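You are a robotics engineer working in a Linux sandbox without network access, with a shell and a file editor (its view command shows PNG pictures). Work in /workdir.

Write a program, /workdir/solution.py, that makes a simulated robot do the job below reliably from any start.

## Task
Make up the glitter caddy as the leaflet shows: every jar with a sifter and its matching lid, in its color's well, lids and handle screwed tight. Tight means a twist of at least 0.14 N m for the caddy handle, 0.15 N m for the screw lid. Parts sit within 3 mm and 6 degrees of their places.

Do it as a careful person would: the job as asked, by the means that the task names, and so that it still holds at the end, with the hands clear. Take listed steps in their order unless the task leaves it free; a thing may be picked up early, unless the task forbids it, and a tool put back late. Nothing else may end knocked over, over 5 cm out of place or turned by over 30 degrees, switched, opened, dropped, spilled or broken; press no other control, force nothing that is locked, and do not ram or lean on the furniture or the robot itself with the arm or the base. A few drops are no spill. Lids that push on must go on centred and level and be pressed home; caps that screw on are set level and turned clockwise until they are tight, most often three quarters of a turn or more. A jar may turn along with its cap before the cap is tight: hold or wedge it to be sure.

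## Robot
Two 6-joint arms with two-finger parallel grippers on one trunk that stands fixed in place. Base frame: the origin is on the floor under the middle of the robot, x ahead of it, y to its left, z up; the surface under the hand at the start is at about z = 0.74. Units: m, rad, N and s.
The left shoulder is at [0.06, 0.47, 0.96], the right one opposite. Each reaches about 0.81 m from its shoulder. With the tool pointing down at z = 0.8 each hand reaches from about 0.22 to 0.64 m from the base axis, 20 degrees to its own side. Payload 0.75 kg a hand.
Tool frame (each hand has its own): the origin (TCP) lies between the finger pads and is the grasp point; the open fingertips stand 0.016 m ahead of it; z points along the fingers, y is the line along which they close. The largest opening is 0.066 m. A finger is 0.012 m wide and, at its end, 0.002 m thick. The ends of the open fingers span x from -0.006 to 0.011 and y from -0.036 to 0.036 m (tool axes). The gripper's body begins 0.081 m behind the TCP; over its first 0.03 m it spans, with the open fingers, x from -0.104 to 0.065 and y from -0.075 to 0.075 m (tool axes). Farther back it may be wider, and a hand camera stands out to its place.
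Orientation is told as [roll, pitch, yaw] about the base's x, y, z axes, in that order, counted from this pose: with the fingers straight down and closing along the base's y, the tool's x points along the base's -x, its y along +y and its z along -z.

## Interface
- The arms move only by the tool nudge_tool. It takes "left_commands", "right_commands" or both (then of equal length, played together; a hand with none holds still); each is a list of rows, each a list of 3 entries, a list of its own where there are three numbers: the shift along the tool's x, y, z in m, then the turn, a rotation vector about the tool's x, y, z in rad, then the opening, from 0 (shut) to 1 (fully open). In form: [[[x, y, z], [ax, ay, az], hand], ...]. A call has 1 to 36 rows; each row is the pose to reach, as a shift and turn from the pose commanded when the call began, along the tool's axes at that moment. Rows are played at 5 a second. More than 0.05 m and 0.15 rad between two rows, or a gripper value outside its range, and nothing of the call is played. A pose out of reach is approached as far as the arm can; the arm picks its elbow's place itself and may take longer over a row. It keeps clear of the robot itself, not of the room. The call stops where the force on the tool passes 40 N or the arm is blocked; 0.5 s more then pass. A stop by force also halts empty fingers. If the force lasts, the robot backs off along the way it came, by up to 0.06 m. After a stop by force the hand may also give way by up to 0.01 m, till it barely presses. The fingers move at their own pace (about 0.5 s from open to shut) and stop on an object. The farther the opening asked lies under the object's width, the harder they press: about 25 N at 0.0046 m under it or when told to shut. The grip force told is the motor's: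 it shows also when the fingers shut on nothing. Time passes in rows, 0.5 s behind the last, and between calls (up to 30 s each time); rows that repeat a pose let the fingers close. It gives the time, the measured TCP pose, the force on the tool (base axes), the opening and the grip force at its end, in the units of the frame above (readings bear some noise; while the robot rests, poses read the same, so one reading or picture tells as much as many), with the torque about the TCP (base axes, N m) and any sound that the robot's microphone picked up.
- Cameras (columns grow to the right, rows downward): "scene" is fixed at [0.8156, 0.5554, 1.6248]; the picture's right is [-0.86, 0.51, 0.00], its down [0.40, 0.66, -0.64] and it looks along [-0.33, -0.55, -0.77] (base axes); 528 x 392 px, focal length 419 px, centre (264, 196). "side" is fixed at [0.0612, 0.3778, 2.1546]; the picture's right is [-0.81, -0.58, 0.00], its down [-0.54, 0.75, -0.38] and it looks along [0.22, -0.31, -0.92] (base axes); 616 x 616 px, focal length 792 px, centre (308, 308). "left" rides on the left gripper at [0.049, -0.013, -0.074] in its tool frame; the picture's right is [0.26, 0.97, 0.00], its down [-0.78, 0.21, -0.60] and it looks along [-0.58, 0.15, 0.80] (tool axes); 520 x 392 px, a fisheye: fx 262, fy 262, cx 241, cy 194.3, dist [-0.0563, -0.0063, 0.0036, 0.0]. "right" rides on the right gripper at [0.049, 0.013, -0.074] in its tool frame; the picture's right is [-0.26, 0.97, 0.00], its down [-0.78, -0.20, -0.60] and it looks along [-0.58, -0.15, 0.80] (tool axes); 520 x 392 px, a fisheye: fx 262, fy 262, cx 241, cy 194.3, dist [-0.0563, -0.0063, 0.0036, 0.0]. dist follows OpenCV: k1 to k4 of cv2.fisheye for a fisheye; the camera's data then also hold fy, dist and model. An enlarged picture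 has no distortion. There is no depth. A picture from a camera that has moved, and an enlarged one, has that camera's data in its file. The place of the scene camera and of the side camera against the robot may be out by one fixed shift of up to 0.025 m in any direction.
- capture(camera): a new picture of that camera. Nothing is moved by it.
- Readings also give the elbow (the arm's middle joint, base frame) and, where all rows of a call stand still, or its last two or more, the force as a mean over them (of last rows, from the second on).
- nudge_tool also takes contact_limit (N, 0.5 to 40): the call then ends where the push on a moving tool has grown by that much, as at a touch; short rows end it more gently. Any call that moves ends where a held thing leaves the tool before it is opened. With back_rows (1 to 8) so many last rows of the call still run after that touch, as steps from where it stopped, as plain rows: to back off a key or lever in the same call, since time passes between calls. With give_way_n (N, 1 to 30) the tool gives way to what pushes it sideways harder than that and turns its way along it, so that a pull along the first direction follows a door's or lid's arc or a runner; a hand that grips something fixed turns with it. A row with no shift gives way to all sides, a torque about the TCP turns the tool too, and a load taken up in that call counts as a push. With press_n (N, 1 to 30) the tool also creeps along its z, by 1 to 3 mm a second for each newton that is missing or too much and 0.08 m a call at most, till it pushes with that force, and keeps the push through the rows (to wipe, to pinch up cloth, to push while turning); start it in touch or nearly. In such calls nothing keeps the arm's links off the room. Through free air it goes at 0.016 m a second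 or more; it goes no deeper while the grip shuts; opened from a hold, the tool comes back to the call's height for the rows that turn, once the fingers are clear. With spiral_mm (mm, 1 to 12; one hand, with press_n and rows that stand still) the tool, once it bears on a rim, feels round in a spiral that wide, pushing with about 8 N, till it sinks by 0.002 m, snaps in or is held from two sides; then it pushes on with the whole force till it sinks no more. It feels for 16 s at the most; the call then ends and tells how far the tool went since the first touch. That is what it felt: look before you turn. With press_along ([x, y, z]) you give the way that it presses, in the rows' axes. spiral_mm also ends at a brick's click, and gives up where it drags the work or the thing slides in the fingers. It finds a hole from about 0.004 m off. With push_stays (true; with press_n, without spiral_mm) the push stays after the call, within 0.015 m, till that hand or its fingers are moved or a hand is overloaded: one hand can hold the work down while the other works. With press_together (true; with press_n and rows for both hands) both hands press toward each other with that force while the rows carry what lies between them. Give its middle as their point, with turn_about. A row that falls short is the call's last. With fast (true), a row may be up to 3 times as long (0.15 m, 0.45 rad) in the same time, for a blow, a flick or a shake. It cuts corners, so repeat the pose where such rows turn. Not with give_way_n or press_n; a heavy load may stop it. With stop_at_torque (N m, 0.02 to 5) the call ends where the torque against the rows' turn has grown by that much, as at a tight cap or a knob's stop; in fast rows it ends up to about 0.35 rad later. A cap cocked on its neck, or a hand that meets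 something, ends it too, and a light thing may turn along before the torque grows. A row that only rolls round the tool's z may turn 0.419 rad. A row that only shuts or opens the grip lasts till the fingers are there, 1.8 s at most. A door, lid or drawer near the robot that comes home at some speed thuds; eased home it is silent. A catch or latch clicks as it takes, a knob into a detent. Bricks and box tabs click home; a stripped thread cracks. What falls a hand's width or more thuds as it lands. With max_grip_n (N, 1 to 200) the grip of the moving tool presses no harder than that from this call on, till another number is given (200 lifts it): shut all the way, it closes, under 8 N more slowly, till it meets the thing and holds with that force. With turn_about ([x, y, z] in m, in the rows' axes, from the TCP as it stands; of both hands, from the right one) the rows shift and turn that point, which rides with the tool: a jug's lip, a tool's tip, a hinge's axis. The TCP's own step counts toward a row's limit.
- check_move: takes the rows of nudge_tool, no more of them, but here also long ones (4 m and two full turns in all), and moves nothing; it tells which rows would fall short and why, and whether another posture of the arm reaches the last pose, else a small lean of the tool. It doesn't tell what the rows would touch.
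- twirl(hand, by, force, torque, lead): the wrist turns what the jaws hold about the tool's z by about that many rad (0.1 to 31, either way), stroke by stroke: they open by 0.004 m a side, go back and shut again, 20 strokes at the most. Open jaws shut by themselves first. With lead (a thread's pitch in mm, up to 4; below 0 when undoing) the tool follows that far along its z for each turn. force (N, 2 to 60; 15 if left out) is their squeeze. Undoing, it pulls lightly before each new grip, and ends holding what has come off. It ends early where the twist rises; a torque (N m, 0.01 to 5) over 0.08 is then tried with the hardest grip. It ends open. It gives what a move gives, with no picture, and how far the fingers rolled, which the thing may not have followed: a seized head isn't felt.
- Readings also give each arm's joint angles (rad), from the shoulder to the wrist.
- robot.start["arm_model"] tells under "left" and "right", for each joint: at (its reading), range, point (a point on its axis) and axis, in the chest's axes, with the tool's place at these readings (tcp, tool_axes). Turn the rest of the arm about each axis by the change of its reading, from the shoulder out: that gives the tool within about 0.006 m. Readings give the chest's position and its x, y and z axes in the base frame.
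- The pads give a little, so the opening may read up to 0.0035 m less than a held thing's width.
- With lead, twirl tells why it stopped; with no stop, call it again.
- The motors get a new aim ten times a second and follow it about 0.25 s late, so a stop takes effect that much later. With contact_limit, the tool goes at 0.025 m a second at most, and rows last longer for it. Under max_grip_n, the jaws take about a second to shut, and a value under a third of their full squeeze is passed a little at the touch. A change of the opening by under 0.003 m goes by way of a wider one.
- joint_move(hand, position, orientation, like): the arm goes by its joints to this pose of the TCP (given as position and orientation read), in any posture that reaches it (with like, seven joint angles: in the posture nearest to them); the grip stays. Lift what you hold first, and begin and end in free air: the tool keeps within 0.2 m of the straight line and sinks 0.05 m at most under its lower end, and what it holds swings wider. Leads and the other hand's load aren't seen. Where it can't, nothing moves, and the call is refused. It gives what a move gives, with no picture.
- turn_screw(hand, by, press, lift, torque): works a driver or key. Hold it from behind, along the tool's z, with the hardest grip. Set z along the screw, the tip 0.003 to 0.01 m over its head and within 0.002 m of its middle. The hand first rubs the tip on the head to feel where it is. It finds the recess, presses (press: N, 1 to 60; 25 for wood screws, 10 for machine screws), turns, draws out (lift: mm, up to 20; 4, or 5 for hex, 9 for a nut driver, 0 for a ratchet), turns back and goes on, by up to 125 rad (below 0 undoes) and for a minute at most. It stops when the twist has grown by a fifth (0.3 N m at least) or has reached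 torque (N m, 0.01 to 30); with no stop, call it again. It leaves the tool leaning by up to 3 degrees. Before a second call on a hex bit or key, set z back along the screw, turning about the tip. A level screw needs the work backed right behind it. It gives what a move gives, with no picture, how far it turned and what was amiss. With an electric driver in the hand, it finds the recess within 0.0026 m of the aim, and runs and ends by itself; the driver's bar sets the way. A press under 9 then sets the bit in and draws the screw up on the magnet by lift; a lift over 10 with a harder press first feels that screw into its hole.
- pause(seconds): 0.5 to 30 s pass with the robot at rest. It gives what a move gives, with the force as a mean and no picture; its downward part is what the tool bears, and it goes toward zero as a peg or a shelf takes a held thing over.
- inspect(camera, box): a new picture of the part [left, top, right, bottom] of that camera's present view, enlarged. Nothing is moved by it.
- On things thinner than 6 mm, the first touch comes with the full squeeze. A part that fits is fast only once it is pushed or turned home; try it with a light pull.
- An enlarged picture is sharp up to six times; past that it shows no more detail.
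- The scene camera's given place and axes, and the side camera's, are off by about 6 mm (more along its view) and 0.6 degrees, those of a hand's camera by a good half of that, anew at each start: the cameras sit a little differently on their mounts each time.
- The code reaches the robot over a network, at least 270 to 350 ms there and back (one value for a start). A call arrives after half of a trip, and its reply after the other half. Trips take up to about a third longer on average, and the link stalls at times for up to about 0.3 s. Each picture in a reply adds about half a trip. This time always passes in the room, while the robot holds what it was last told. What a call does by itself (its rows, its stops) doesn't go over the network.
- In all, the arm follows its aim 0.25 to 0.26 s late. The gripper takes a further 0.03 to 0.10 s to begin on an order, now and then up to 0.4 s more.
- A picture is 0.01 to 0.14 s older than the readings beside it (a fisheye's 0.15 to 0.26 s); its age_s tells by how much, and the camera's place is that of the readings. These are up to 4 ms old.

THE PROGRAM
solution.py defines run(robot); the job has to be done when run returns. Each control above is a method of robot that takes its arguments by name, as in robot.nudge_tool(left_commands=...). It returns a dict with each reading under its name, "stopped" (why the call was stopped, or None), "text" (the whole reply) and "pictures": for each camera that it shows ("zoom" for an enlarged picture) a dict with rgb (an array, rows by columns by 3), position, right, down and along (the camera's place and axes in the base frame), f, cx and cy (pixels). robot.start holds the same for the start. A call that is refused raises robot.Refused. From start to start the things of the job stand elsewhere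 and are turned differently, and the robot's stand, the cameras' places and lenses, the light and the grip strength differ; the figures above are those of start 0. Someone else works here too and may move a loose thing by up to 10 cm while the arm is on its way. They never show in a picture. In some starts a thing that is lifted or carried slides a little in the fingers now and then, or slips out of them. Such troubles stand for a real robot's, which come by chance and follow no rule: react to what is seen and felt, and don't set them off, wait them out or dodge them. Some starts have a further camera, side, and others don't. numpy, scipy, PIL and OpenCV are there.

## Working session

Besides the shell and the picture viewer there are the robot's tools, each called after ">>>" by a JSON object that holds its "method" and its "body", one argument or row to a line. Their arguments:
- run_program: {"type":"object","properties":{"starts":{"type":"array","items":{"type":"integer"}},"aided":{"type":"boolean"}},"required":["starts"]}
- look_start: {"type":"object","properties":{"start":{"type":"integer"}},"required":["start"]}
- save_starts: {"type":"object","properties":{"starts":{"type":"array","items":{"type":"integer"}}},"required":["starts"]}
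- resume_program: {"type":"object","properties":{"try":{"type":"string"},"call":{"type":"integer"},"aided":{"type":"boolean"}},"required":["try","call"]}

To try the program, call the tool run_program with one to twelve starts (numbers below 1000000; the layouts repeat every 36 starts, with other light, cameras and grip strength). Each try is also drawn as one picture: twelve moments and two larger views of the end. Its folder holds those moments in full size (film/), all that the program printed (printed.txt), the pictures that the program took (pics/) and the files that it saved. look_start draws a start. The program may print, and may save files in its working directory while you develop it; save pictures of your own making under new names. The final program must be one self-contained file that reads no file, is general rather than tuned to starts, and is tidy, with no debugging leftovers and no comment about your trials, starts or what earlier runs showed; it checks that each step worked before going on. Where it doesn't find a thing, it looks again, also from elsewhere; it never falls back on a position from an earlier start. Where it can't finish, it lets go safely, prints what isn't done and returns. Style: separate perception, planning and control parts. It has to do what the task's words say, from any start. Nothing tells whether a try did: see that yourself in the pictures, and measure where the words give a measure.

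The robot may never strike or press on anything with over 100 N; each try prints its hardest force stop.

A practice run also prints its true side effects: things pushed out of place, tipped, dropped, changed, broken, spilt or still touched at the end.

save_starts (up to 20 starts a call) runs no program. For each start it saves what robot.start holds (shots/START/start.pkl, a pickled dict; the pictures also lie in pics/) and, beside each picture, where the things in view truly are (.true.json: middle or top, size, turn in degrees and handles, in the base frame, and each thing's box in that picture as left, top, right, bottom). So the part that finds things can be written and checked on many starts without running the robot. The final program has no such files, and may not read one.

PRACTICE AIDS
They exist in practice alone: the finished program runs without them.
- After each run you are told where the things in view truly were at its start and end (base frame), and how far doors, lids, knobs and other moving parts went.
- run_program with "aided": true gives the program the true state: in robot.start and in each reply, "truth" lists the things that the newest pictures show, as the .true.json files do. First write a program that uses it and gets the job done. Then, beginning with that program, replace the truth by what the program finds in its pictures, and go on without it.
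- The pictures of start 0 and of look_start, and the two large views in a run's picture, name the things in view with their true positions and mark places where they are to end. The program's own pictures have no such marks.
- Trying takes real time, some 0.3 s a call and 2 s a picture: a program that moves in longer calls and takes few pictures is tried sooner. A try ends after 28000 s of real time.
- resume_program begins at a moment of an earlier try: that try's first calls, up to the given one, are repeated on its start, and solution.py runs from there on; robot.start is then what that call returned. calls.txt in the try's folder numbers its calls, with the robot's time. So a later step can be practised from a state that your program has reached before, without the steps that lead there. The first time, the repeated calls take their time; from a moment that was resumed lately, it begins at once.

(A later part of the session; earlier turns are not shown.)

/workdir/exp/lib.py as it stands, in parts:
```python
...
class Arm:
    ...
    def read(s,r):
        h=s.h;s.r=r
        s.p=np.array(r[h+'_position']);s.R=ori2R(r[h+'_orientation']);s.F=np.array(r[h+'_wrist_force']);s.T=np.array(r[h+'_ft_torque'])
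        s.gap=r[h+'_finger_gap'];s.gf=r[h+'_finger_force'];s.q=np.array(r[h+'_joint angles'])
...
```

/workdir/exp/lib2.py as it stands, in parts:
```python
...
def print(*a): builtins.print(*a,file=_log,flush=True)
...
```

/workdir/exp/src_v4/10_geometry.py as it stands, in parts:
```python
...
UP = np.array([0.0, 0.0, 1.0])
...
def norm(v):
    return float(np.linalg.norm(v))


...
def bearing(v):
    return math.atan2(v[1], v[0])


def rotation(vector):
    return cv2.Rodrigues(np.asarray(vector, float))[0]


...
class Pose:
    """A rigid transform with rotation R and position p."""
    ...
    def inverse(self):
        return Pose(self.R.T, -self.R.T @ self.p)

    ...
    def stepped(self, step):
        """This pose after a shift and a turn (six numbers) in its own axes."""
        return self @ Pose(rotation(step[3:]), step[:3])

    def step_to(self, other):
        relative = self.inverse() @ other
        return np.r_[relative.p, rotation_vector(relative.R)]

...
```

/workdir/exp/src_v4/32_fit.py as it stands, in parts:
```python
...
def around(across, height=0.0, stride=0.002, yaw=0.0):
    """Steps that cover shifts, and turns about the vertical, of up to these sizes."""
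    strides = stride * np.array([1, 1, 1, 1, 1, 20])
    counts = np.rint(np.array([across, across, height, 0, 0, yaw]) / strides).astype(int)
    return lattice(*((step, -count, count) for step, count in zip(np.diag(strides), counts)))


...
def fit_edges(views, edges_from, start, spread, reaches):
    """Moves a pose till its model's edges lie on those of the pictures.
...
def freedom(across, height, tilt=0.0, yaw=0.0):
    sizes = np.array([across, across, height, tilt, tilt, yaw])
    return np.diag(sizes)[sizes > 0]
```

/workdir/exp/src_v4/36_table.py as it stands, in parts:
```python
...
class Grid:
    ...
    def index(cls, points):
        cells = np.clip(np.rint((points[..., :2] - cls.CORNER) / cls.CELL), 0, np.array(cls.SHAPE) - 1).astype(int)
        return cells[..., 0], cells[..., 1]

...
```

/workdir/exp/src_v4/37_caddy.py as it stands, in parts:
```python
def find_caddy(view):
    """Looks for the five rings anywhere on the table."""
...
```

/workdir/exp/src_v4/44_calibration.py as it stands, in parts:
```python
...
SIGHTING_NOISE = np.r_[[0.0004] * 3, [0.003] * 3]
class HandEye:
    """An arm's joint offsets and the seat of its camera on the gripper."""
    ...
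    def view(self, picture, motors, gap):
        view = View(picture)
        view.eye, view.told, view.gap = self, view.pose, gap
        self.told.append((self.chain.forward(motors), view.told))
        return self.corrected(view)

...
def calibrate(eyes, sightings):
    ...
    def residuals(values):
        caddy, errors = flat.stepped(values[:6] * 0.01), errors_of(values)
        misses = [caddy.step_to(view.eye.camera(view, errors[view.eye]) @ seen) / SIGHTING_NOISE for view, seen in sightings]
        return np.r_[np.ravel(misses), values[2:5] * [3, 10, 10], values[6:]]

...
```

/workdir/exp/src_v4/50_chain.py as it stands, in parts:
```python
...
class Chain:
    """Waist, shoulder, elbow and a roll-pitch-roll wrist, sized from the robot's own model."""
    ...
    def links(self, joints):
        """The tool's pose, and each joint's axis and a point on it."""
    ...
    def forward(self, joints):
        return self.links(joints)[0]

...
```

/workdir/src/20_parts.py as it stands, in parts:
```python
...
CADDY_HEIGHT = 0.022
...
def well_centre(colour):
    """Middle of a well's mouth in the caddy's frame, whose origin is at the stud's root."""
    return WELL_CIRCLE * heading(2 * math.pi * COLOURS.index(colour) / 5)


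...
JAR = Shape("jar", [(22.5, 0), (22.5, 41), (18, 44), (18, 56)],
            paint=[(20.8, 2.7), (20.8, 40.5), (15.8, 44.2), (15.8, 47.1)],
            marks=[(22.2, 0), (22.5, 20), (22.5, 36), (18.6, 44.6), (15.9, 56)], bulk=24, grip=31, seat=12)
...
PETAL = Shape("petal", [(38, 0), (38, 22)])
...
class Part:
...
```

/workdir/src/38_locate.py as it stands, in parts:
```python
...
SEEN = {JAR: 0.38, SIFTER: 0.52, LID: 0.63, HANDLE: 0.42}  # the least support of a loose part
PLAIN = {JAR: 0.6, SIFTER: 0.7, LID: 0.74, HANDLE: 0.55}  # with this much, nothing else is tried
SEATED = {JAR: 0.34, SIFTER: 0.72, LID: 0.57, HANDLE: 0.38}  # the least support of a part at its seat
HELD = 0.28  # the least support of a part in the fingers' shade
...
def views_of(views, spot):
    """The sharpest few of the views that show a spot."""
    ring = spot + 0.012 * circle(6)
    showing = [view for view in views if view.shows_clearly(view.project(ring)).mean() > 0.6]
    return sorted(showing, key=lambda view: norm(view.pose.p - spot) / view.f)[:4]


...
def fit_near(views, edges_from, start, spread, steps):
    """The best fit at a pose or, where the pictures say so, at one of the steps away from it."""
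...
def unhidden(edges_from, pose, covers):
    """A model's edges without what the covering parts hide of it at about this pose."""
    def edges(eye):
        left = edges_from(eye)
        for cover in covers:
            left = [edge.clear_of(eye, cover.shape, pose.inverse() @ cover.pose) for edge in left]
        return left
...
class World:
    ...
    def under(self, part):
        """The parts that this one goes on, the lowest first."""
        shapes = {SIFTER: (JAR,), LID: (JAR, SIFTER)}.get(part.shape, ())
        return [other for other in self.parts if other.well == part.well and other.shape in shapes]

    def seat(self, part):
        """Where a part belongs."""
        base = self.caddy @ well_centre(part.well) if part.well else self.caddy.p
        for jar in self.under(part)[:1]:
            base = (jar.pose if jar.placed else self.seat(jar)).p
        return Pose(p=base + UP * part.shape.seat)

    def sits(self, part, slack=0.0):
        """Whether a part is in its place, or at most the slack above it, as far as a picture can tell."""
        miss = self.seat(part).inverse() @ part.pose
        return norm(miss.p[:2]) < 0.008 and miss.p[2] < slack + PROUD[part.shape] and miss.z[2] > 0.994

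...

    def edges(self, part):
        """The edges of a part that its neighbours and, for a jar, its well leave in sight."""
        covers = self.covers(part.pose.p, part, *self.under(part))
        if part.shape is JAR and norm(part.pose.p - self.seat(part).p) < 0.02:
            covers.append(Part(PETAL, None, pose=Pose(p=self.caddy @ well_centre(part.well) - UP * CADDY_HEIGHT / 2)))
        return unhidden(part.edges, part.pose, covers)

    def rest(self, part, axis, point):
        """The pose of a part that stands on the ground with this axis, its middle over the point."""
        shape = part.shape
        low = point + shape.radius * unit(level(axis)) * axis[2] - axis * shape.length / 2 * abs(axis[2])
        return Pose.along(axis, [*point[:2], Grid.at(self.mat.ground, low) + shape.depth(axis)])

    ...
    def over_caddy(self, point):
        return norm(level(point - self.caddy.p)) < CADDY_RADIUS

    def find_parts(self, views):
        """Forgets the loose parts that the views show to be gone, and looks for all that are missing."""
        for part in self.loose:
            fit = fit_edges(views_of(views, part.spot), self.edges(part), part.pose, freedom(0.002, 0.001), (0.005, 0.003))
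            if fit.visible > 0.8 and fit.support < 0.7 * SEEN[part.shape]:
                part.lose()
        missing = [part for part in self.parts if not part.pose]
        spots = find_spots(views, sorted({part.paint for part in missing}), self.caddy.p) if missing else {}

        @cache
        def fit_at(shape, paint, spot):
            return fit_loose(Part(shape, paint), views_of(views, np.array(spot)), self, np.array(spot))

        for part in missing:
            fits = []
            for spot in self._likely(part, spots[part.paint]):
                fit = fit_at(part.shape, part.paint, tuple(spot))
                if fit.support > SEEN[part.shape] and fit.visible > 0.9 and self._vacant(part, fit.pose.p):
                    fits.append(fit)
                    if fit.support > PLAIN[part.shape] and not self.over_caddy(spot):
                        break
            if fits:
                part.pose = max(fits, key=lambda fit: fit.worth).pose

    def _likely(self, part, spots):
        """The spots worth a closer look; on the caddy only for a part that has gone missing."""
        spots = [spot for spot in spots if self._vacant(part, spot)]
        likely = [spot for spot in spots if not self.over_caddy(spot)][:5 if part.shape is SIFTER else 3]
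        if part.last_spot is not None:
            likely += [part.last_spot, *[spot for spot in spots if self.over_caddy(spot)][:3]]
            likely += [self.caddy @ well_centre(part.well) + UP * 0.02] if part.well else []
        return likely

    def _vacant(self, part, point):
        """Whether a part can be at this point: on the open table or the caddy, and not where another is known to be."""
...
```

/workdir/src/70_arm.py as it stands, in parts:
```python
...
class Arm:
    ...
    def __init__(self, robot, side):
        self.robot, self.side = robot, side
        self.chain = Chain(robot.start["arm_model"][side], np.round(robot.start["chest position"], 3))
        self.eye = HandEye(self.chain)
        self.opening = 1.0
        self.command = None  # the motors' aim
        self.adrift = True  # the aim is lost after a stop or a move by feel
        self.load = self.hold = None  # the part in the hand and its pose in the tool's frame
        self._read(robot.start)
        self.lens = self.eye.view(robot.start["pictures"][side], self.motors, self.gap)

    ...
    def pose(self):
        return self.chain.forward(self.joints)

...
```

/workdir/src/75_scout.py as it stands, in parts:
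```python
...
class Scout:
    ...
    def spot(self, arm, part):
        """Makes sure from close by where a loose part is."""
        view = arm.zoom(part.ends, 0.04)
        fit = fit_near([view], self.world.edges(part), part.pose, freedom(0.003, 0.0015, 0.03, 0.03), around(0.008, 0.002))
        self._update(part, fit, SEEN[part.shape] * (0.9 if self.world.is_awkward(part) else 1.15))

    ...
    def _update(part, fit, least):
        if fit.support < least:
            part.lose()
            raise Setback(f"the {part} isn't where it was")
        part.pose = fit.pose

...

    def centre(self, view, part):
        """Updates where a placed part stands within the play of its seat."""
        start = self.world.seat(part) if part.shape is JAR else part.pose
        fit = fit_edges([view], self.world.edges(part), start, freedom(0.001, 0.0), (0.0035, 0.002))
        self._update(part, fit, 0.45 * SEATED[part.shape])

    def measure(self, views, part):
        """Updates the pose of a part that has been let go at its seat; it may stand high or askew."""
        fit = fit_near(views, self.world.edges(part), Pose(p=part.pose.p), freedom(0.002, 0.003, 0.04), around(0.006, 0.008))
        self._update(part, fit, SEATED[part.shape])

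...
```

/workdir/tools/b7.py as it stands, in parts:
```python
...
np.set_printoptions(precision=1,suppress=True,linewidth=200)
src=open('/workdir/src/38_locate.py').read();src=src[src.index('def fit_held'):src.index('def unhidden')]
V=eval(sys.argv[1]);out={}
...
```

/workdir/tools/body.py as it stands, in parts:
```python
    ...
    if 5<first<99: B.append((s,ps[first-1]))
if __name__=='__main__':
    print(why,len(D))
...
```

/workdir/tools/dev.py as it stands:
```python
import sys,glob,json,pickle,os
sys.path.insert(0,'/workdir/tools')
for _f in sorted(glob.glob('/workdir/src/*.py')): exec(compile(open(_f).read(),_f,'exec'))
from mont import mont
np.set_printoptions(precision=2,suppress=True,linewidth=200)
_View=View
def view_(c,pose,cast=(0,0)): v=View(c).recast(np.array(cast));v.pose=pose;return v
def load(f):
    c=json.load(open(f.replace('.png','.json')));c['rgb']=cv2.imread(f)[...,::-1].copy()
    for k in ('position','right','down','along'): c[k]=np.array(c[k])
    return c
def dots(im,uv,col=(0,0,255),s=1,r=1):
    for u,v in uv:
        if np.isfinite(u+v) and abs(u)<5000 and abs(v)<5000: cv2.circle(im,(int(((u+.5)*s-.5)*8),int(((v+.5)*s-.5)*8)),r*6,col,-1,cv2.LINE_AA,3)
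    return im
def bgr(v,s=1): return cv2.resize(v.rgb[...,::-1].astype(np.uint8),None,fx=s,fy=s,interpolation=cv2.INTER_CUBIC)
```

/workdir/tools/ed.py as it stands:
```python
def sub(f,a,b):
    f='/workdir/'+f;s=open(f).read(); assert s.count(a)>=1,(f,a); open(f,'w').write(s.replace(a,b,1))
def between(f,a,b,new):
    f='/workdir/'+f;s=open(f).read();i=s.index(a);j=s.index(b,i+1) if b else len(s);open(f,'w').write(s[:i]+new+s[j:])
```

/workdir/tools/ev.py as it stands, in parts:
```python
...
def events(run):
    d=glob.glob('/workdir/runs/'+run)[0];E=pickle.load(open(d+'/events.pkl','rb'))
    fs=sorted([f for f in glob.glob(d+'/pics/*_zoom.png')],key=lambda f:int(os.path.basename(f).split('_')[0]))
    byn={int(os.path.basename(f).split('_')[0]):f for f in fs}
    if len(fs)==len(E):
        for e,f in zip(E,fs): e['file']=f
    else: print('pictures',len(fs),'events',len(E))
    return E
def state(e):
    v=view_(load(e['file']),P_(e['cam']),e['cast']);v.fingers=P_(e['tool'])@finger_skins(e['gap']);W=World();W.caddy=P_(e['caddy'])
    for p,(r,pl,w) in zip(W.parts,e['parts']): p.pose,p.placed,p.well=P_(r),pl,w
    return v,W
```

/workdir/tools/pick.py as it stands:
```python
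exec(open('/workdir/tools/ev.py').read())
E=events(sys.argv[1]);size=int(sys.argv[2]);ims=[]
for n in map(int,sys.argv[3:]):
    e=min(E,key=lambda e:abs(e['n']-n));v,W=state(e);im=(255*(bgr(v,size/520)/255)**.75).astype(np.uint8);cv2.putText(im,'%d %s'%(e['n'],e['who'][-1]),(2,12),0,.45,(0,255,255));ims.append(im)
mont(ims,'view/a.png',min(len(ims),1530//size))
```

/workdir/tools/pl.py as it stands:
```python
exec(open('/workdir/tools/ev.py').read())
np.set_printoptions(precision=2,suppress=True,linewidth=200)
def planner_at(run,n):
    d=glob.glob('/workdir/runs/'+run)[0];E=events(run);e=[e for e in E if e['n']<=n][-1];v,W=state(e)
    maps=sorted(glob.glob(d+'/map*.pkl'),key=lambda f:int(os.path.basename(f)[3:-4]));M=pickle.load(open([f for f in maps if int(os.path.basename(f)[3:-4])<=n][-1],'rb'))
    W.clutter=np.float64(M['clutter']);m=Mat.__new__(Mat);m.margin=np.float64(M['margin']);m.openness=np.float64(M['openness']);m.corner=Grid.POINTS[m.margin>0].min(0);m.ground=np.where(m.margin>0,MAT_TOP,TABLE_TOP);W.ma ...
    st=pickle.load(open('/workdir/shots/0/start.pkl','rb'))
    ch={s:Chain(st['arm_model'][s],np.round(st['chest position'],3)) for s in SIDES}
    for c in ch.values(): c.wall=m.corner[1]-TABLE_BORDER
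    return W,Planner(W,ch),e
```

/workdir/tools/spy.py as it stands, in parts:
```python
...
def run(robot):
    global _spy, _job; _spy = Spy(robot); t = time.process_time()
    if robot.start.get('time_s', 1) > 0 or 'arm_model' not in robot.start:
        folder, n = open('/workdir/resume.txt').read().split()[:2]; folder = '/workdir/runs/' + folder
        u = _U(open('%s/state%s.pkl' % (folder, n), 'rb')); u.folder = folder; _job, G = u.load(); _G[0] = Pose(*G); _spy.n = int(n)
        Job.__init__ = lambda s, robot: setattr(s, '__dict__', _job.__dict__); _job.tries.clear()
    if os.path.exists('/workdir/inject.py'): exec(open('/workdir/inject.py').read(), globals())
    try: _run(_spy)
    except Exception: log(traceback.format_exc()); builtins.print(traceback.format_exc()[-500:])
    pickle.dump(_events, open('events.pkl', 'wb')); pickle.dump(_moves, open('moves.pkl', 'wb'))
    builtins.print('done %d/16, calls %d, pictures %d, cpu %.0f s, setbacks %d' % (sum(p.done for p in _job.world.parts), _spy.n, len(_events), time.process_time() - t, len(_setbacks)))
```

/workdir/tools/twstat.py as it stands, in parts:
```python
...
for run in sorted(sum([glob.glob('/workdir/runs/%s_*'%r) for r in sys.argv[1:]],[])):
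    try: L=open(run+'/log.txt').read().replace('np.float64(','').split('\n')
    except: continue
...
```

View /workdir/runs/042_start0/film.png

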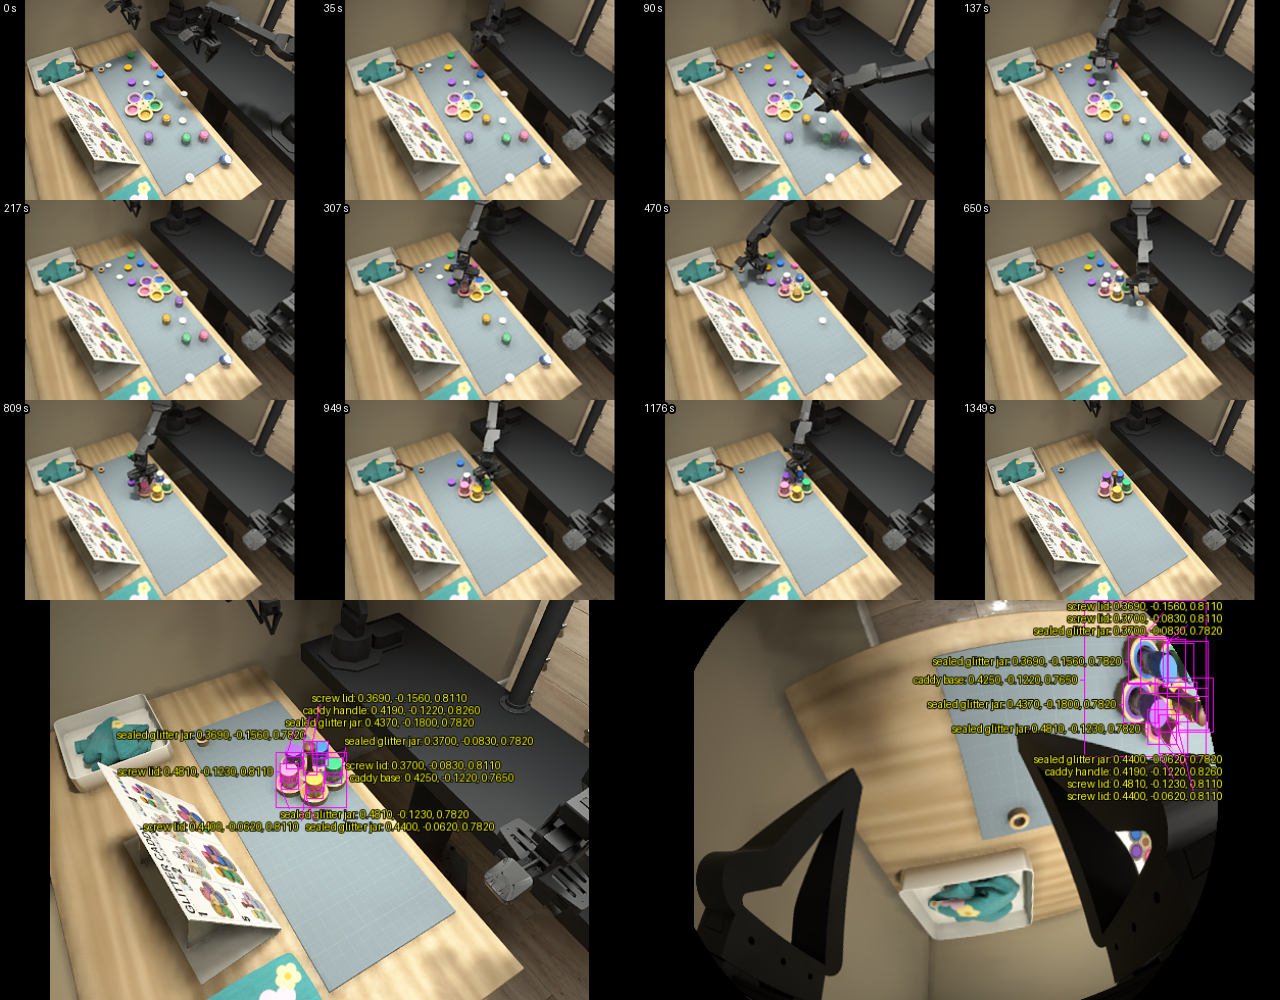

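```bash
cd /workdir && for d in runs/02[2-9]_* runs/03[34]_* runs/042_*; do [ -f $d/log.txt ] && grep -H "^CAL" $d/log.txt | sed 's/ax.*misses/m/; s/runs.//; s/.log.txt//; s/  */ /g' | python -c "
import sys,re
for l in sys.stdin:
    g=re.findall(r'\[(.*?)\]',l);v=[[float(x) for x in a.split()] for a in g]
    print(l.split(':')[0],'z',v[0][2],'maxmiss',max(v[1]),'R',v[2][1:3],v[2][4],v[2][6:9],'L',v[3][1:3],v[3][4],v[3][6:9])"; done; cat tools/ev.py; python tools/pick.py 042_start27 520 241 270; grep -n "centre jar\|measure jar" runs/042_start27/log.txt | cut -c1-150
```

```text
022_start18 z 770.6 maxmiss 0.6 R [0.3, -0.3] 2.7 [-0.8, 0.2, -4.1] L [-0.1, -0.0] -1.0 [0.3, -0.4, 2.7]
022_start7 z 771.5 maxmiss 0.5 R [0.0, -0.4] -0.9 [1.7, 0.5, 1.7] L [0.1, -0.2] 0.4 [-0.4, 3.7, 3.3]
023_start10 z 770.4 maxmiss 0.6 R [0.3, -0.4] 2.1 [-3.2, -1.4, -3.3] L [0.1, 0.0] -1.4 [2.0, -0.1, 0.4]
023_start18 z 770.8 maxmiss 0.6 R [0.3, -0.4] 2.8 [-0.9, 0.3, -4.3] L [-0.1, -0.0] -1.1 [0.2, -0.4, 2.5]
023_start2 z 770.8 maxmiss 0.8 R [-0.0, -0.2] -1.4 [-1.5, 1.8, -6.2] L [0.3, -0.5] 0.3 [-1.0, 1.8, -3.4]
023_start23 z 771.0 maxmiss 0.4 R [0.0, 0.0] -0.0 [-0.1, 0.0, -4.5] L [-0.2, -0.3] 2.3 [-0.4, 0.2, -1.5]
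023_start7 z 771.7 maxmiss 0.5 R [-0.0, -0.4] -0.9 [1.7, 0.5, 1.7] L [0.1, -0.2] 0.4 [-0.4, 3.7, 3.2]
023_start9 z 767.8 maxmiss 1.4 R [-0.2, 0.4] -1.0 [-0.5, 1.8, 5.6] L [0.4, 0.0] -2.5 [0.8, 0.4, 3.8]
024_start1 z 768.8 maxmiss 0.7 R [0.3, -0.3] 2.1 [-2.0, -0.3, -3.5] L [0.5, -0.3] 0.1 [-0.5, -0.8, 5.7]
025_start0 z 771.4 maxmiss 0.6 R [-0.1, -0.1] -1.8 [0.9, -0.3, -2.7] L [-0.0, -0.2] 1.1 [0.4, 4.3, -1.8]
025_start12 z 769.0 maxmiss 0.7 R [0.4, -0.3] -1.1 [0.0, 1.3, 0.9] L [-0.2, 0.7] -0.1 [1.5, 0.9, 0.3]
025_start14 z 770.2 maxmiss 0.7 R [0.2, -0.2] -0.4 [-0.8, 0.1, -3.4] L [-0.3, 0.2] -0.2 [0.1, -2.0, -3.3]
025_start15 z 768.2 maxmiss 0.7 R [0.0, 0.4] -2.8 [6.5, -0.3, -0.5] L [0.0, 0.1] 0.4 [-0.4, 0.2, -1.8]
025_start3 z 771.6 maxmiss 0.6 R [-0.5, 0.4] -0.7 [2.6, -1.3, -3.1] L [-0.0, -0.4] 1.0 [-1.9, 5.0, -1.7]
025_start4 z 770.6 maxmiss 0.5 R [0.0, -0.1] -1.7 [-2.0, 1.0, 3.4] L [-0.2, 0.3] -0.0 [-2.0, -2.0, -0.3]
025_start5 z 769.4 maxmiss 0.6 R [-0.1, 0.1] 1.7 [0.9, 2.6, 4.5] L [0.1, 0.2] -0.2 [4.0, -0.8, 3.0]
025_start6 z 768.8 maxmiss 0.6 R [-0.2, 0.4] -0.5 [-1.0, -0.9, 1.3] L [0.0, 0.3] -2.5 [2.7, 1.0, 5.0]
025_start8 z 770.3 maxmiss 0.6 R [0.0, 0.1] 2.2 [1.7, 0.9, 0.3] L [0.2, -0.5] -2.2 [-0.7, 0.9, -8.1]
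026_start0 z 771.3 maxmiss 0.5 R [-0.1, -0.1] -1.8 [0.9, -0.7, -2.5] L [0.1, -0.3] 1.2 [0.4, 4.5, -2.1]
027_start112 z 770.8 maxmiss 0.6 R [-0.0, -0.1] -1.7 [0.5, 3.6, -2.8] L [-0.3, 0.4] -0.1 [-1.6, -2.4, 2.1]
027_start72 z 771.0 maxmiss 0.7 R [-0.1, 0.0] -1.8 [0.2, 0.9, -8.4] L [0.0, -0.3] 1.1 [-0.6, 0.4, 1.1]
027_start81 z 768.1 maxmiss 1.9 R [-0.1, 0.3] -1.0 [0.3, 2.4, 1.2] L [0.4, 0.0] -2.5 [1.4, -0.2, -3.0]
027_start90 z 770.7 maxmiss 0.6 R [0.3, -0.3] 2.8 [-3.6, 6.0, 2.5] L [-0.1, -0.0] -1.0 [-2.2, -0.4, 3.6]
027_start95 z 771.0 maxmiss 0.5 R [0.0, -0.0] -0.0 [-1.8, -0.5, -1.4] L [-0.2, -0.2] 2.3 [-3.2, 2.3, -3.3]
029_start0 z 771.2 maxmiss 0.4 R [-0.1, -0.1] -1.8 [0.7, -0.5, -3.0] L [0.1, -0.3] 1.2 [0.2, 4.4, -1.9]
029_start23 z 770.8 maxmiss 0.3 R [0.0, 0.0] -0.0 [-0.0, 0.1, -4.5] L [-0.2, -0.2] 2.3 [-0.5, -0.0, -1.2]
029_start4 z 770.3 maxmiss 0.4 R [0.0, -0.1] -1.7 [-2.1, 0.9, 3.4] L [-0.3, 0.5] -0.1 [-1.8, -2.4, 0.5]
029_start5 z 769.9 maxmiss 0.6 R [-0.2, 0.1] 1.8 [0.9, 2.8, 4.3] L [0.2, 0.1] -0.2 [4.0, -0.9, 2.8]
034_start0 z 770.1 maxmiss 0.7 R [-0.1, -0.1] -1.8 [0.8, -0.4, -2.4] L [0.1, -0.3] 1.2 [0.1, 4.4, -1.6]
034_start13 z 768.8 maxmiss 0.5 R [0.1, -0.4] 0.3 [-1.7, -1.7, -11.8] L [-0.3, 0.5] 0.5 [-0.3, -0.0, -0.8]
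034_start33 z 767.8 maxmiss 0.8 R [-0.1, 0.3] -2.7 [1.7, 0.1, 3.2] L [0.4, -0.5] 1.2 [1.2, -1.2, 3.9]
034_start5 z 768.3 maxmiss 0.7 R [-0.2, 0.1] 1.7 [1.0, 2.6, 4.7] L [0.2, 0.1] -0.2 [3.9, -0.9, 3.2]
042_start0 z 771.0 maxmiss 0.4 R [-0.1, -0.2] -1.8 [0.9, -0.3, -2.7] L [0.1, -0.3] 1.2 [0.1, 4.4, -1.5]
042_start27 z 766.6 maxmiss 0.9 R [0.5, 0.0] -0.0 [1.4, -1.7, -1.5] L [0.4, -0.0] 0.3 [1.8, -0.6, -1.3]
042_start3 z 770.8 maxmiss 0.4 R [-0.4, 0.4] -0.7 [2.4, -1.4, -2.6] L [-0.0, -0.4] 1.0 [-1.7, 5.0, -1.2]
042_start33 z 768.5 maxmiss 0.7 R [-0.0, 0.3] -2.7 [1.7, 0.2, 3.0] L [0.4, -0.5] 1.2 [1.1, -1.1, 3.7]
exec(open('/workdir/tools/data.py').read())
def P_(r): return None if r is None else Pose(*r)
def events(run):
    d=glob.glob('/workdir/runs/'+run)[0];E=pickle.load(open(d+'/events.pkl','rb'))
    fs=sorted([f for f in glob.glob(d+'/pics/*_zoom.png')],key=lambda f:int(os.path.basename(f).split('_')[0]))
    byn={int(os.path.basename(f).split('_')[0]):f for f in fs}
    if len(fs)==len(E):
        for e,f in zip(E,fs): e['file']=f
    else: print('pictures',len(fs),'events',len(E))
    return E
def state(e):
    v=view_(load(e['file']),P_(e['cam']),e['cast']);v.fingers=P_(e['tool'])@finger_skins(e['gap']);W=World();W.caddy=P_(e['caddy'])
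    for p,(r,pl,w) in zip(W.parts,e['parts']): p.pose,p.placed,p.well=P_(r),pl,w
    return v,W
186: measure jar sup 0.74 vis 0.95 [ 0.1 -0.9  1.8] ax[ 0.9 -0.1] TRUE d[-0.8 -0.1  1.6] tilt 0 yaw -101.0
230: measure jar sup 0.68 vis 0.94 [ 0.4 -0.9  2. ] ax[ 0.7 -0.2] TRUE d[-0.4  0.1  1.4] tilt 0 yaw 82.0
286: measure jar sup 0.75 vis 0.85 [ 2.5 -0.3 -1.2] ax[-0.4  0.4] TRUE d[-2.5  1.1  4.6] tilt 0 yaw 29.0
319: measure jar sup 0.86 vis 0.80 [-0.4  0.1  1. ] ax[ 0.1 -0.2] TRUE d[-0.8 -0.   2.4] tilt 0 yaw -22.0
356: measure jar sup 0.66 vis 0.95 [-0.2 -1.   0.8] ax[0.1 0.1] TRUE d[-0.6  0.3  2.6] tilt 0 yaw 80.0
```

View /workdir/view/a.png

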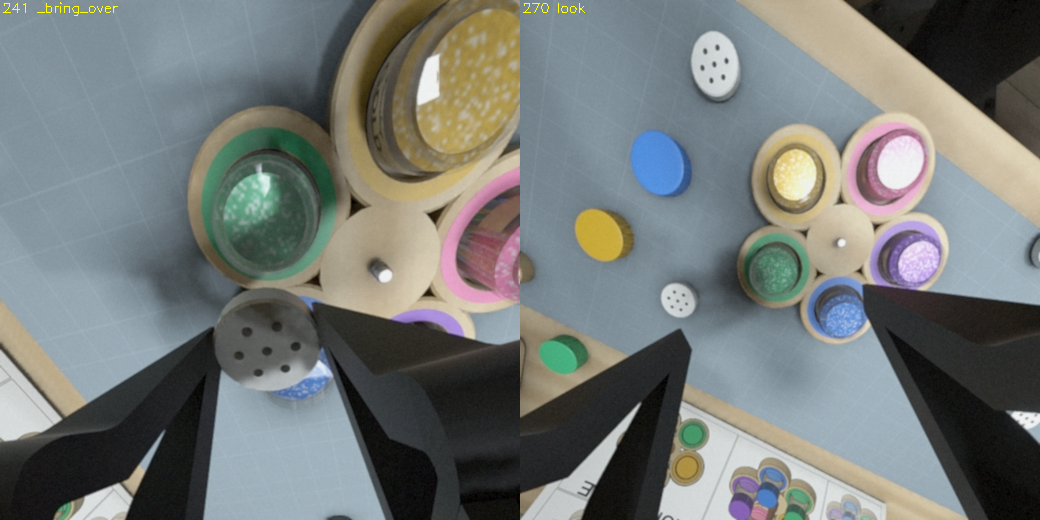

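```bash
cd /workdir && cat tools/data.py | head -30; cat > tools/cal.py <<'EOF'
exec(open('/workdir/tools/ev.py').read())
import sys
np.set_printoptions(precision=1,suppress=True,linewidth=200)
def sightings(run):
    E=events(run);st=pickle.load(open('/workdir/shots/0/start.pkl','rb'))
    eyes={s:HandEye(Chain(st['arm_model'][s],np.round(st['chest position'],3))) for s in SIDES};S=[]
    for e in E[:26]:
        if e['who'][-1] not in('look','_tour') or e['n']>52: continue
        eye=eyes[e['side']];eye.cast=e['cast'];v=eye.view(load(e['file']),e['motors'],e['gap'])
        if e['who'][-1]=='_tour':
            f=find_caddy(v)
            if f.support>.55 and f.visible>.7: P=v.pose.inverse()@f.pose;S.append((e['side'],e['motors'],(P.R,P.p),f.support,f.visible,e['n']))
    return S,{s:(eyes[s].told_mount.R,eyes[s].told_mount.p) for s in SIDES},[t for t in E[0]['truth'] if 'base' in t['name']]
if __name__=='__main__':
    D={}
    for d in sorted(glob.glob('runs/029_*')+glob.glob('runs/034_*')+glob.glob('runs/042_*')+glob.glob('runs/027_*')):
        try: D[d[5:]]=sightings(d[5:])
        except Exception as x: print(d,repr(x))
    pickle.dump(D,open('exp/sight.pkl','wb'))
EOF
time python tools/cal.py
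```

```text
exec(open('/workdir/tools/dev.py').read())
def dataset(s,run='021'):
    d='/workdir/runs/%s_start%d'%(run,s);D=pickle.load(open(d+'/data.pkl','rb'))
    fs=sorted(glob.glob(d+'/pics/*.png'));fs=[f for f in fs if '/000_' not in f]
    fs=fs[len(fs)-len(D):]
    for e,f in zip(D,fs):
        c=load(f);assert norm(c['position']-e['told'])<1e-3,(f,c['position'],e['told'])
        e['pic']=c;e['view']=View(c,Pose(e['R'],e['p']));e['file']=f
    return D
import time
from functools import partial
def balance(D):
    for a in (0,1):
        idx=[i for i,d in enumerate(D) if d['tag']=='survey'];k=idx[4];part=D[:k] if a==0 else D[k:];o=[]
        for d in part:
            if d['tag']=='survey':
                A,B=d['view'].chroma;v=d['view'];m=(np.abs(A+.08)<.08)&(np.abs(B+.06)<.12)&(v.rgb.min(2)>80)&(v.rgb.max(2)<190)
                if m.sum()>9000:o.append((np.median(A[m]),np.median(B[m])))
        c=np.median(o,0)-MAT_CHROMA
        for d in part: d['view'].cast=np.float32(c)
def ident(truth):
    out=[];nj=nl=0
    for t in truth:
        n=t['name']
        if 'jar' in n: out.append((JAR,COLOURS[nj],t));nj+=1
        elif 'lid' in n: out.append((LID,COLOURS[nl],t));nl+=1
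        elif n=='sifter': out.append((SIFTER,'white',t))
        elif 'handle' in n: out.append((HANDLE,'brown',t))
    return out
def crop(v,shape,paint,pose,size=300,txt='',r=None,edges=None):
real	0m40.923s
user	0m37.857s
sys	0m1.207s
```

```bash
cd /workdir && cat > tools/cal2.py <<'EOF'
exec(open('/workdir/tools/ev.py').read())
np.set_printoptions(precision=1,suppress=True,linewidth=220)
D=pickle.load(open('exp/sight.pkl','rb'));st=pickle.load(open('/workdir/shots/0/start.pkl','rb'))
ch={s:Chain(st['arm_model'][s],np.round(st['chest position'],3)) for s in SIDES}
def fit(run,extra,zw=3):
    S,M,B=D[run];M={s:Pose(*M[s]) for s in M}
    first=ch[S[0][0]].forward(S[0][1])@M[S[0][0]]@Pose(*S[0][2]);flat=Pose(rotation(UP*bearing(first.R[:,0])),[*first.p[:2],.77])
    ex=np.array(extra,float);n=12+len(ex)
    def seen(v,s):
        i=SIDES.index(s[0]);e=v[6+n*i:6+n*i+12]*HandEye.SPREAD;x=v[18+n*i:6+n*(i+1)]*ex
        c=copy.copy(ch[s[0]]);c.upper+=x[1];c.fore+=x[2];c.shoulder=c.shoulder+x[3:6]
        q=s[1]+e[:6]+x[6:12]*(s[1]-[0,.3,1.2,0,1.3,0])
        t,ax,pv=c.links(q)
        q=q+[0,x[12]*norm((pv[3]-c.shoulder)[:2])/.5,x[13]*norm((pv[3]-pv[2])[:2])/.3,0,x[14]*np.cross(t.z,UP)@ax[4],0]
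        P=Pose(s[2][0],s[2][1]*[1,1,1+x[0]])
        return c.forward(q)@M[s[0]].stepped(e[6:])@P
    def res(v):
        c=flat.stepped(v[:6]*.01)
        return np.r_[np.ravel([c.step_to(seen(v,s))/SIGHTING_NOISE for s in S]),v[2:5]*[zw,10,10],v[6:]]
    r=least_squares(res,np.zeros(6+2*n),loss='soft_l1',f_scale=2.,ftol=1e-4);v=r.x
    c=flat.stepped(v[:6]*.01)
    return r.cost,c,max(norm(seen(v,s).p-c.p) for s in S),[(v[18+n*i:6+n*(i+1)]*ex)[ex>0]*1000 for i in (0,1)],B
if __name__=='__main__':
  Z=np.zeros(15)
  def E(**k):
    z=Z.copy()
    for a,b in k.items(): z[dict(f=[0],l=[1,2],b=[3,4,5],g=list(range(6,12)),s=[12,13,14])[a]]=b
    return z
  for run in ['042_start27','042_start33','027_start81','042_start0','034_start13']:
    print(run,len(D[run][0]))
    for nm,ex,zw in (('base',Z,3),('z20',Z,20),('f',E(f=.01),3),('len',E(l=.003),3),('base',E(b=.003),3),('gain',E(g=.01),3),('sag',E(s=.02),3)):
        c,P,m,x,B=fit(run,ex,zw);print('  %-5s cost %.0f'%(nm,c),P.p*1000,'miss %.1f'%(m*1000),*x,B[0]['centre'] if nm=='base' and B else '')
EOF
time python tools/cal2.py
```

```text
042_start27 12
  base  cost 34 [485.7 -61.8 766.6] miss 0.9 [] [] [0.481, -0.06, 0.765]
  z20   cost 38 [486.  -61.7 769.1] miss 1.1 [] [] 
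  f     cost 34 [485.7 -61.8 766.6] miss 0.8 [-1.2] [-4.2] 
  len   cost 28 [489.2 -64.4 767.8] miss 0.7 [1.  0.1] [2.5 2.1] 
  base  cost 28 [487.7 -63.  768.4] miss 0.7 [-1.2  2.4  0.4] [ 1.2 -2.4  0.9] [0.481, -0.06, 0.765]
  gain  cost 25 [489.2 -63.1 766.8] miss 0.6 [-2.2 -1.1 -0.  -0.1 -2.6 -0.1] [-0.4  2.9  5.7  3.1  1.4 -1.4] 
  sag   cost 31 [487.2 -62.4 766.7] miss 0.8 [ 1.7 -8.1  0.2] [  0.4 -14.2  -0.6] 
042_start33 12
  base  cost 13 [481.8   4.8 768.5] miss 0.7 [] [] [0.486, 0.0, 0.765]
  z20   cost 15 [481.5   4.9 769.6] miss 0.7 [] [] 
  f     cost 13 [481.8   4.8 768.5] miss 0.7 [1.4] [1.8] 
  len   cost 12 [483.1   3.9 768.7] miss 0.6 [0.6 0. ] [0.8 1.1] 
  base  cost 12 [482.4   4.5 769.3] miss 0.7 [-0.6  1.1  0.9] [ 0.6 -1.1 -0.3] [0.486, 0.0, 0.765]
  gain  cost 11 [482.1   6.  767.8] miss 0.7 [-0.4  1.2  1.8  0.7  0.2 -0.2] [ 1.6 -1.2 -1.2 -1.7 -0.8  0.8] 
  sag   cost 13 [482.2   4.4 768.5] miss 0.7 [ 1.2 -1.9 -0.9] [-0.3 -3.3  0.4] 
027_start81 12
  base  cost 39 [483.6   1.  767.3] miss 1.1 [] [] [0.486, 0.0, 0.765]
  z20   cost 42 [483.3   1.  769.2] miss 1.1 [] [] 
  f     cost 38 [483.6   1.1 767.3] miss 1.0 [3.] [-5.1] 
  len   cost 34 [486.4   2.5 767.9] miss 0.9 [2.3 1.6] [1.4 0.3] 
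  base  cost 34 [485.    3.6 768.5] miss 1.0 [2.6 2.1 1.2] [-2.6 -2.1  0. ] [0.486, 0.0, 0.765]
  gain  cost 31 [485.1   2.  766.5] miss 1.1 [-1.1 -0.6  1.4  2.4 -1.5  0.1] [ 0.4  3.1  2.2 -0.6 -0.6  1.9] 
  sag   cost 35 [484.4   1.  767.1] miss 1.0 [ 1.  -4.3 -3.1] [  3.6 -10.7  -1. ] 
042_start0 12
  base  cost 13 [534.  -42.3 771. ] miss 0.4 [] [] [0.536, -0.05, 0.765]
  z20   cost 13 [534.1 -42.4 770.2] miss 0.3 [] [] 
  f     cost 12 [533.9 -42.5 771.1] miss 0.4 [-5.2] [-1.8] 
  len   cost 10 [531.  -41.9 771. ] miss 0.3 [-1.  -1.3] [-1.4 -1.2] 
  base  cost 9 [532.7 -42.3 770.2] miss 0.3 [ 0.  -2.1 -0.1] [-0.   2.1 -0.1] [0.536, -0.05, 0.765]
  gain  cost 10 [532.2 -41.7 771.2] miss 0.4 [-0.1  0.8 -0.9 -0.1 -0.1  0.4] [ 1.5 -1.2 -2.8 -1.5 -0.4  1. ] 
  sag   cost 12 [533.  -42.3 771.5] miss 0.4 [1.7 1.6 1.6] [ 0.5  5.5 -0.2] 
034_start13 12
  base  cost 12 [528.1 -46.6 769.7] miss 0.5 [] [] [0.536, -0.05, 0.765]
  z20   cost 12 [528.  -46.6 769.9] miss 0.5 [] [] 
  f     cost 12 [528.1 -46.6 769.7] miss 0.5 [-6.9] [-0.9] 
  len   cost 11 [528.3 -45.4 769.6] miss 0.5 [0.  0.8] [ 0.3 -0.7] 
  base  cost 11 [528.  -47.7 769.7] miss 0.5 [-0.6 -0.  -1.2] [0.6 0.  1.5] [0.536, -0.05, 0.765]
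  gain  cost 10 [528.1 -46.4 769.9] miss 0.5 [ 1.3 -1.  -0.1 -0.3 -0.6  0.1] [-4.3 -2.2 -1.8  1.3 -0.7 -0.5] 
  sag   cost 11 [528.1 -45.7 769.7] miss 0.5 [-1.3 -1.7 -0.5] [ 0.7  3.9 -0.7] 
real	2m2.594s
user	2m46.921s
sys	0m0.266s
```

```bash
cd /workdir && python - <<'EOF'
exec(open('tools/ed.py').read())
sub('src/44_calibration.py','values[2:5] * [3, 10, 10]','values[2:5] * [25, 10, 10]')
f='src/38_locate.py'
between(f,'    def edges(self, part):','    def rest(','''    def edges(self, part, pose):
        """The edges of a part at this pose that its neighbours and, for a jar, its well leave in sight."""
        covers = self.covers(pose.p, part, *self.under(part))
        if part.shape is JAR and norm(pose.p - self.seat(part).p) < 0.02:
            covers.append(Part(PETAL, None, pose=Pose(p=self.caddy @ well_centre(part.well) - UP * CADDY_HEIGHT / 2)))
        return unhidden(part.edges, pose, covers)

    def fit_seated(self, part, views, point):
        """The pose of a part near a point at its seat; it may stand high or askew."""
        start = Pose(p=point)
        return fit_near(views, self.edges(part, start), start, freedom(0.002, 0.003, 0.04), around(0.006, 0.008))

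''')
sub(f,'self.edges(part), part.pose, freedom(0.002, 0.001)','self.edges(part, part.pose), part.pose, freedom(0.002, 0.001)')
f='src/75_scout.py'
sub(f,'self.world.edges(part), part.pose, freedom(0.003','self.world.edges(part, part.pose), part.pose, freedom(0.003')
sub(f,'self.world.edges(part), start,','self.world.edges(part, start), start,')
sub(f,'''        """Updates the pose of a part that has been let go at its seat; it may stand high or askew."""
        fit = fit_near(views, self.world.edges(part), Pose(p=part.pose.p), freedom(0.002, 0.003, 0.04), around(0.006, 0.008))
        self._update(part, fit, SEATED[part.shape])''','''        """Updates the pose of a part that has been let go at its seat."""
        self._update(part, self.world.fit_seated(part, views, part.pose.p), SEATED[part.shape])''')
EOF
cat > tools/seatstat.py <<'EOF'
exec(open('/workdir/tools/ev.py').read())
import sys
R={}
for run in sorted(sum([glob.glob('runs/%s_*'%r) for r in sys.argv[1:]],[])):
    E=events(run[5:]);k=0;seen=Counter()
    while k<len(E)-2:
        if all(e['who'][-2] in('_views_round','look_round') for e in E[k:k+3]):
            W=state(E[k])[1];key=tuple(p.placed for p in W.parts);seen[key]+=1
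            if seen[key]<=2:
              V=[state(e)[0] for e in E[k:k+3]];G=Pose(*E[k]['G']);T=sum([e['truth'] for e in E[k:k+3]],[])
              for p in W.parts:
                if not all(u.placed for u in W.under(p)) or any(p in W.under(o) and o.placed for o in W.parts): continue
                s=W.seat(p);vs=views_of(V,s.p)
                if not vs: continue
                there=p.placed or any(p.shape.name in t['name'] and norm(G@np.array(t['centre'])-s.p)<.012 for t in T)
                f=W.fit_seated(p,vs,s.p)
                if f.visible>.9: R.setdefault((p.shape.name,there),[]).append((round(f.support,2),run[5:]+'#%d'%E[k]['n'],p.well,round((f.pose.p-s.p)[2]*1000,1)))
            k+=3
        else: k+=1
for k,v in sorted(R.items()):
    v.sort();print(k,len(v),'median',v[len(v)//2][0],v[:4] if k[1] else v[-4:], 'z',np.percentile([a[3] for a in v],[0,50,100]))
EOF
time python tools/seatstat.py 034 042 | sed 's/np.float64//g'
```

```text
('handle', False) 11 median 0.14 [(0.15, '034_start13#583', None, (0.0)), (0.15, '042_start33#324', None, (-0.1)), (0.18, '034_start5#146', None, (-0.4)), (0.18, '042_start0#373', None, (-0.2))] z [-0.5 -0.1  0.1]
('handle', True) 9 median 0.66 [(0.59, '042_start0#705', None, (1.7)), (0.65, '042_start3#637', None, (1.0)), (0.65, '042_start33#723', None, (0.9)), (0.66, '034_start5#763', None, (2.3))] z [0.9 2.1 2.3]
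('jar', False) 6 median 0.26 [(0.24, '034_start5#146', 'blue', (-9.5)), (0.26, '034_start33#84', 'green', (-4.2)), (0.27, '034_start33#84', 'gold', (-6.6)), (0.44, '034_start5#146', 'gold', (-2.9))] z [-9.5  -3.55 -0.7 ]
('jar', True) 17 median 0.58 [(0.16, '034_start33#922', 'pink', (-1.1)), (0.44, '042_start27#254', 'gold', (0.3)), (0.46, '042_start27#254', 'green', (0.1)), (0.49, '042_start0#373', 'green', (-0.9))] z [-1.1  0.8  2.5]
('lid', False) 21 median 0.33 [(0.38, '034_start13#420', 'blue', (-4.1)), (0.38, '034_start13#420', 'purple', (-4.1)), (0.38, '034_start13#583', 'blue', (-6.5)), (0.43, '034_start13#583', 'purple', (-4.6))] z [-7.3 -4.4  1.5]
('lid', True) 48 median 0.77 [(0.66, '034_start5#763', 'gold', (1.5)), (0.66, '034_start5#763', 'pink', (1.5)), (0.66, '034_start5#769', 'blue', (2.0)), (0.67, '042_start0#705', 'blue', (1.3))] z [-0.1  1.1  2.2]
('sifter', False) 12 median 0.22 [(0.22, '042_start33#330', 'green', (-1.5)), (0.24, '042_start0#373', 'green', (-4.5)), (0.27, '042_start27#254', 'purple', (-6.2)), (0.3, '042_start33#324', 'gold', (-4.8))] z [-7.6 -1.5  4. ]
('sifter', True) 25 median 0.78 [(0.11, '034_start5#867', 'blue', (1.4)), (0.13, '034_start13#512', 'pink', (-0.4)), (0.16, '034_start33#884', 'pink', (-1.8)), (0.16, '034_start5#796', 'blue', (3.7))] z [-1.8  1.   8.2]
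real	0m38.142s
user	0m37.390s
sys	0m0.299s
```

```bash
cd /workdir && python - <<'EOF'
exec(open('tools/ed.py').read())
f='src/38_locate.py'
between(f,'        for part in missing:\n            fits = []','    def _likely','''        for part in missing:
            fits = []
            for fit in itertools.chain(self._fits_at_seat(part, views),
                                       (fit_at(part.shape, part.paint, tuple(spot)) for spot in self._likely(part, spots[part.paint]))):
                if fit.support > SEEN[part.shape] and fit.visible > 0.9 and self._vacant(part, fit.pose.p):
                    fits.append(fit)
                    if fit.support > PLAIN[part.shape] and not self.over_caddy(fit.pose.p):
                        break
            if fits:
                part.pose = max(fits, key=lambda fit: fit.worth).pose

    def _fits_at_seat(self, part, views):
        """A part that went missing over the caddy may well be in its place."""
        seat = self.seat(part).p
        if part.last_spot is not None and self.over_caddy(part.last_spot):
            fit = self.fit_seated(part, views_of(views, seat), seat)
            if fit.pose.p[2] > seat[2] - 0.0025:
                yield fit

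''')
f='src/75_scout.py'
between(f,'    def centre(','    def measure(','''    def centre(self, view, part):
        """Updates where a placed part stands within the play of its seat."""
        start = self.world.seat(part) if part.shape is JAR else part.pose
        fit = fit_edges([view], self.world.edges(part, start), start, freedom(0.001, 0.0), (0.0035, 0.002))
        self._update(part, fit, -1.0 if part.shape is JAR else HELD)  # from above, a jar hardly stands out from its ring

''')
EOF
cat > tools/refind.py <<'EOF'
exec(open('/workdir/tools/pl.py').read())
import sys
for a in sys.argv[1:]:
    run,n=a.split('#');n=int(n);W,P,e=planner_at(run,n);E=[e for e in events(run) if e['n']>=n][:3];V=[state(e)[0] for e in E]
    M=[p for p in W.parts if not p.pose]
    for p in M: p.last_spot=W.seat(p).p
    W.find_parts(V)
    for p in M: print(a,p,p.pose and ((p.pose.p-W.seat(p).p)*1000,p.pose.z,W.sits(p)))
EOF
python tools/refind.py 042_start27#254 042_start27#260 042_start27#268 042_start33#324 034_start13#512 034_start5#796
```

```text
042_start27#254 jar for the green well (array([ 0.42, -2.02,  0.11]), array([0.  , 0.02, 1.  ]), np.True_)
042_start27#260 jar for the green well (array([ 0.49, -1.74,  0.22]), array([0.01, 0.01, 1.  ]), np.True_)
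042_start27#268 jar for the green well (array([-7.63, -5.88, -2.22]), array([-0.6 , -0.8 ,  0.06]), False)
042_start33#324 jar for the blue well (array([ 0.42, -1.28,  0.31]), array([-0.  ,  0.02,  1.  ]), np.True_)
034_start13#512 lid for the pink well (array([1.86, 0.89, 2.13]), array([0., 0., 1.]), np.True_)
034_start5#796 lid for the blue well (array([-0.65,  2.17,  2.16]), array([0., 0., 1.]), np.True_)
```

```bash
cd /workdir && grep -B2 "slipped out" runs/0[2-4]*/log.txt | cut -c1-215 | sed 's/.log.txt//; s/runs.//' | head -40
```

```text
023_start18-  #145 nudge l 2  t275 [397.5 279.8 786.3] q6 -0.62 F [-3  2  4] Tz -0.05 gap 42.2/33  
023_start18-  #146 nudge l 6  t278 [395.7 280.5 841.9] q6 -0.46 F [ 1 -1  1] Tz 0.12 gap 0.0/23 stopped in row 6 (left hand): the held thing left the tool; the commanded pose is now the measured one 
023_start18:SETBACK #147 the jar for the blue well slipped out of the fingers sup 0.73 vis 1.00
--
023_start7- hold sup 0.63 vis 0.89 grip pt [ 1.  -1.   8.9] ax [0.3 0.2] [483.9 141.1 832.2] ax[ 0.5 -0.4] TRUE d[ 0.2 -0.2 -1.2] tilt 1 yaw 165.0
023_start7-  #191 nudge l 7  t375 [378.2  32.9 827.2] q6 0.09 F [ 1 -1  0] Tz 0.02 gap 0.0/23 stopped in row 7 (left hand): the held thing left the tool; the commanded pose is now the measured one 
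023_start7:SETBACK #192 the jar for the pink well slipped out of the fingers sup 0.63 vis 0.89
--
027_start112- hold sup 0.78 vis 0.71 grip pt [ 0.4 -0.1  7.8] ax [20.   0.3] [359.3  71.1 830.8] ax[0.7 0.5] TRUE d[-0.8 -0.3 -0.8] tilt 1 yaw -70.0
027_start112-  #237 nudge r 8  t444 [ 320.  -131.1  858.2] q6 -0.20 F [ 0 -1 -1] Tz -0.04 gap 0.0/19 stopped in row 8 (right hand): the held thing left the tool; the commanded pose is now the measured o
027_start112:SETBACK #238 the jar for the pink well slipped out of the fingers sup 0.78 vis 0.71
--
027_start72-  #578 joint r 0  t997 [440.8 -60.9 787.1] q6 -1.26 F [ 5  4 -1] Tz 0.01 gap 37.5/0  ['stops so far: 5, the hardest at 40 N']
027_start72-  #579 nudge r 6  t999 [439.3 -62.6 843.1] q6 -1.26 F [ 1  1 -5] Tz 0.04 gap 0.0/26  ['stops so far: 5, the hardest at 40 N']
027_start72:SETBACK #579 the sifter for the gold well slipped out of the fingers sup 0.82 vis 1.00
--
027_start90-  #523 nudge r 2  t1016 [ 594.9 -388.   857. ] q6 -0.04 F [1 1 6] Tz -0.02 gap 32.1/27  
027_start90-  #524 nudge r 6  t1019 [ 593.3 -389.2  913.5] q6 -0.04 F [-1  0  0] Tz -0.01 gap 0.0/22 stopped in row 6 (right hand): the held thing left the tool; the commanded pose is now the measured o
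027_start90:SETBACK #525 the handle slipped out of the fingers sup 0.82 vis 0.87
--
034_start33-  #777 nudge r 15  t1476 [ 440.7 -171.9 1060.6] q6 1.81 F [ -6 -10  -4] Tz 0.18 gap 32.2/33  
034_start33-  #778 nudge r 8  t1478 [ 406.1 -142.8  874.6] q6 2.32 F [5 9 0] Tz -0.17 gap 0.0/24 stopped in row 8 (right hand): the held thing left the tool; the commanded pose is now the measured one 
034_start33:SETBACK #779 the handle slipped out of the fingers sup 0.76 vis 0.84
```

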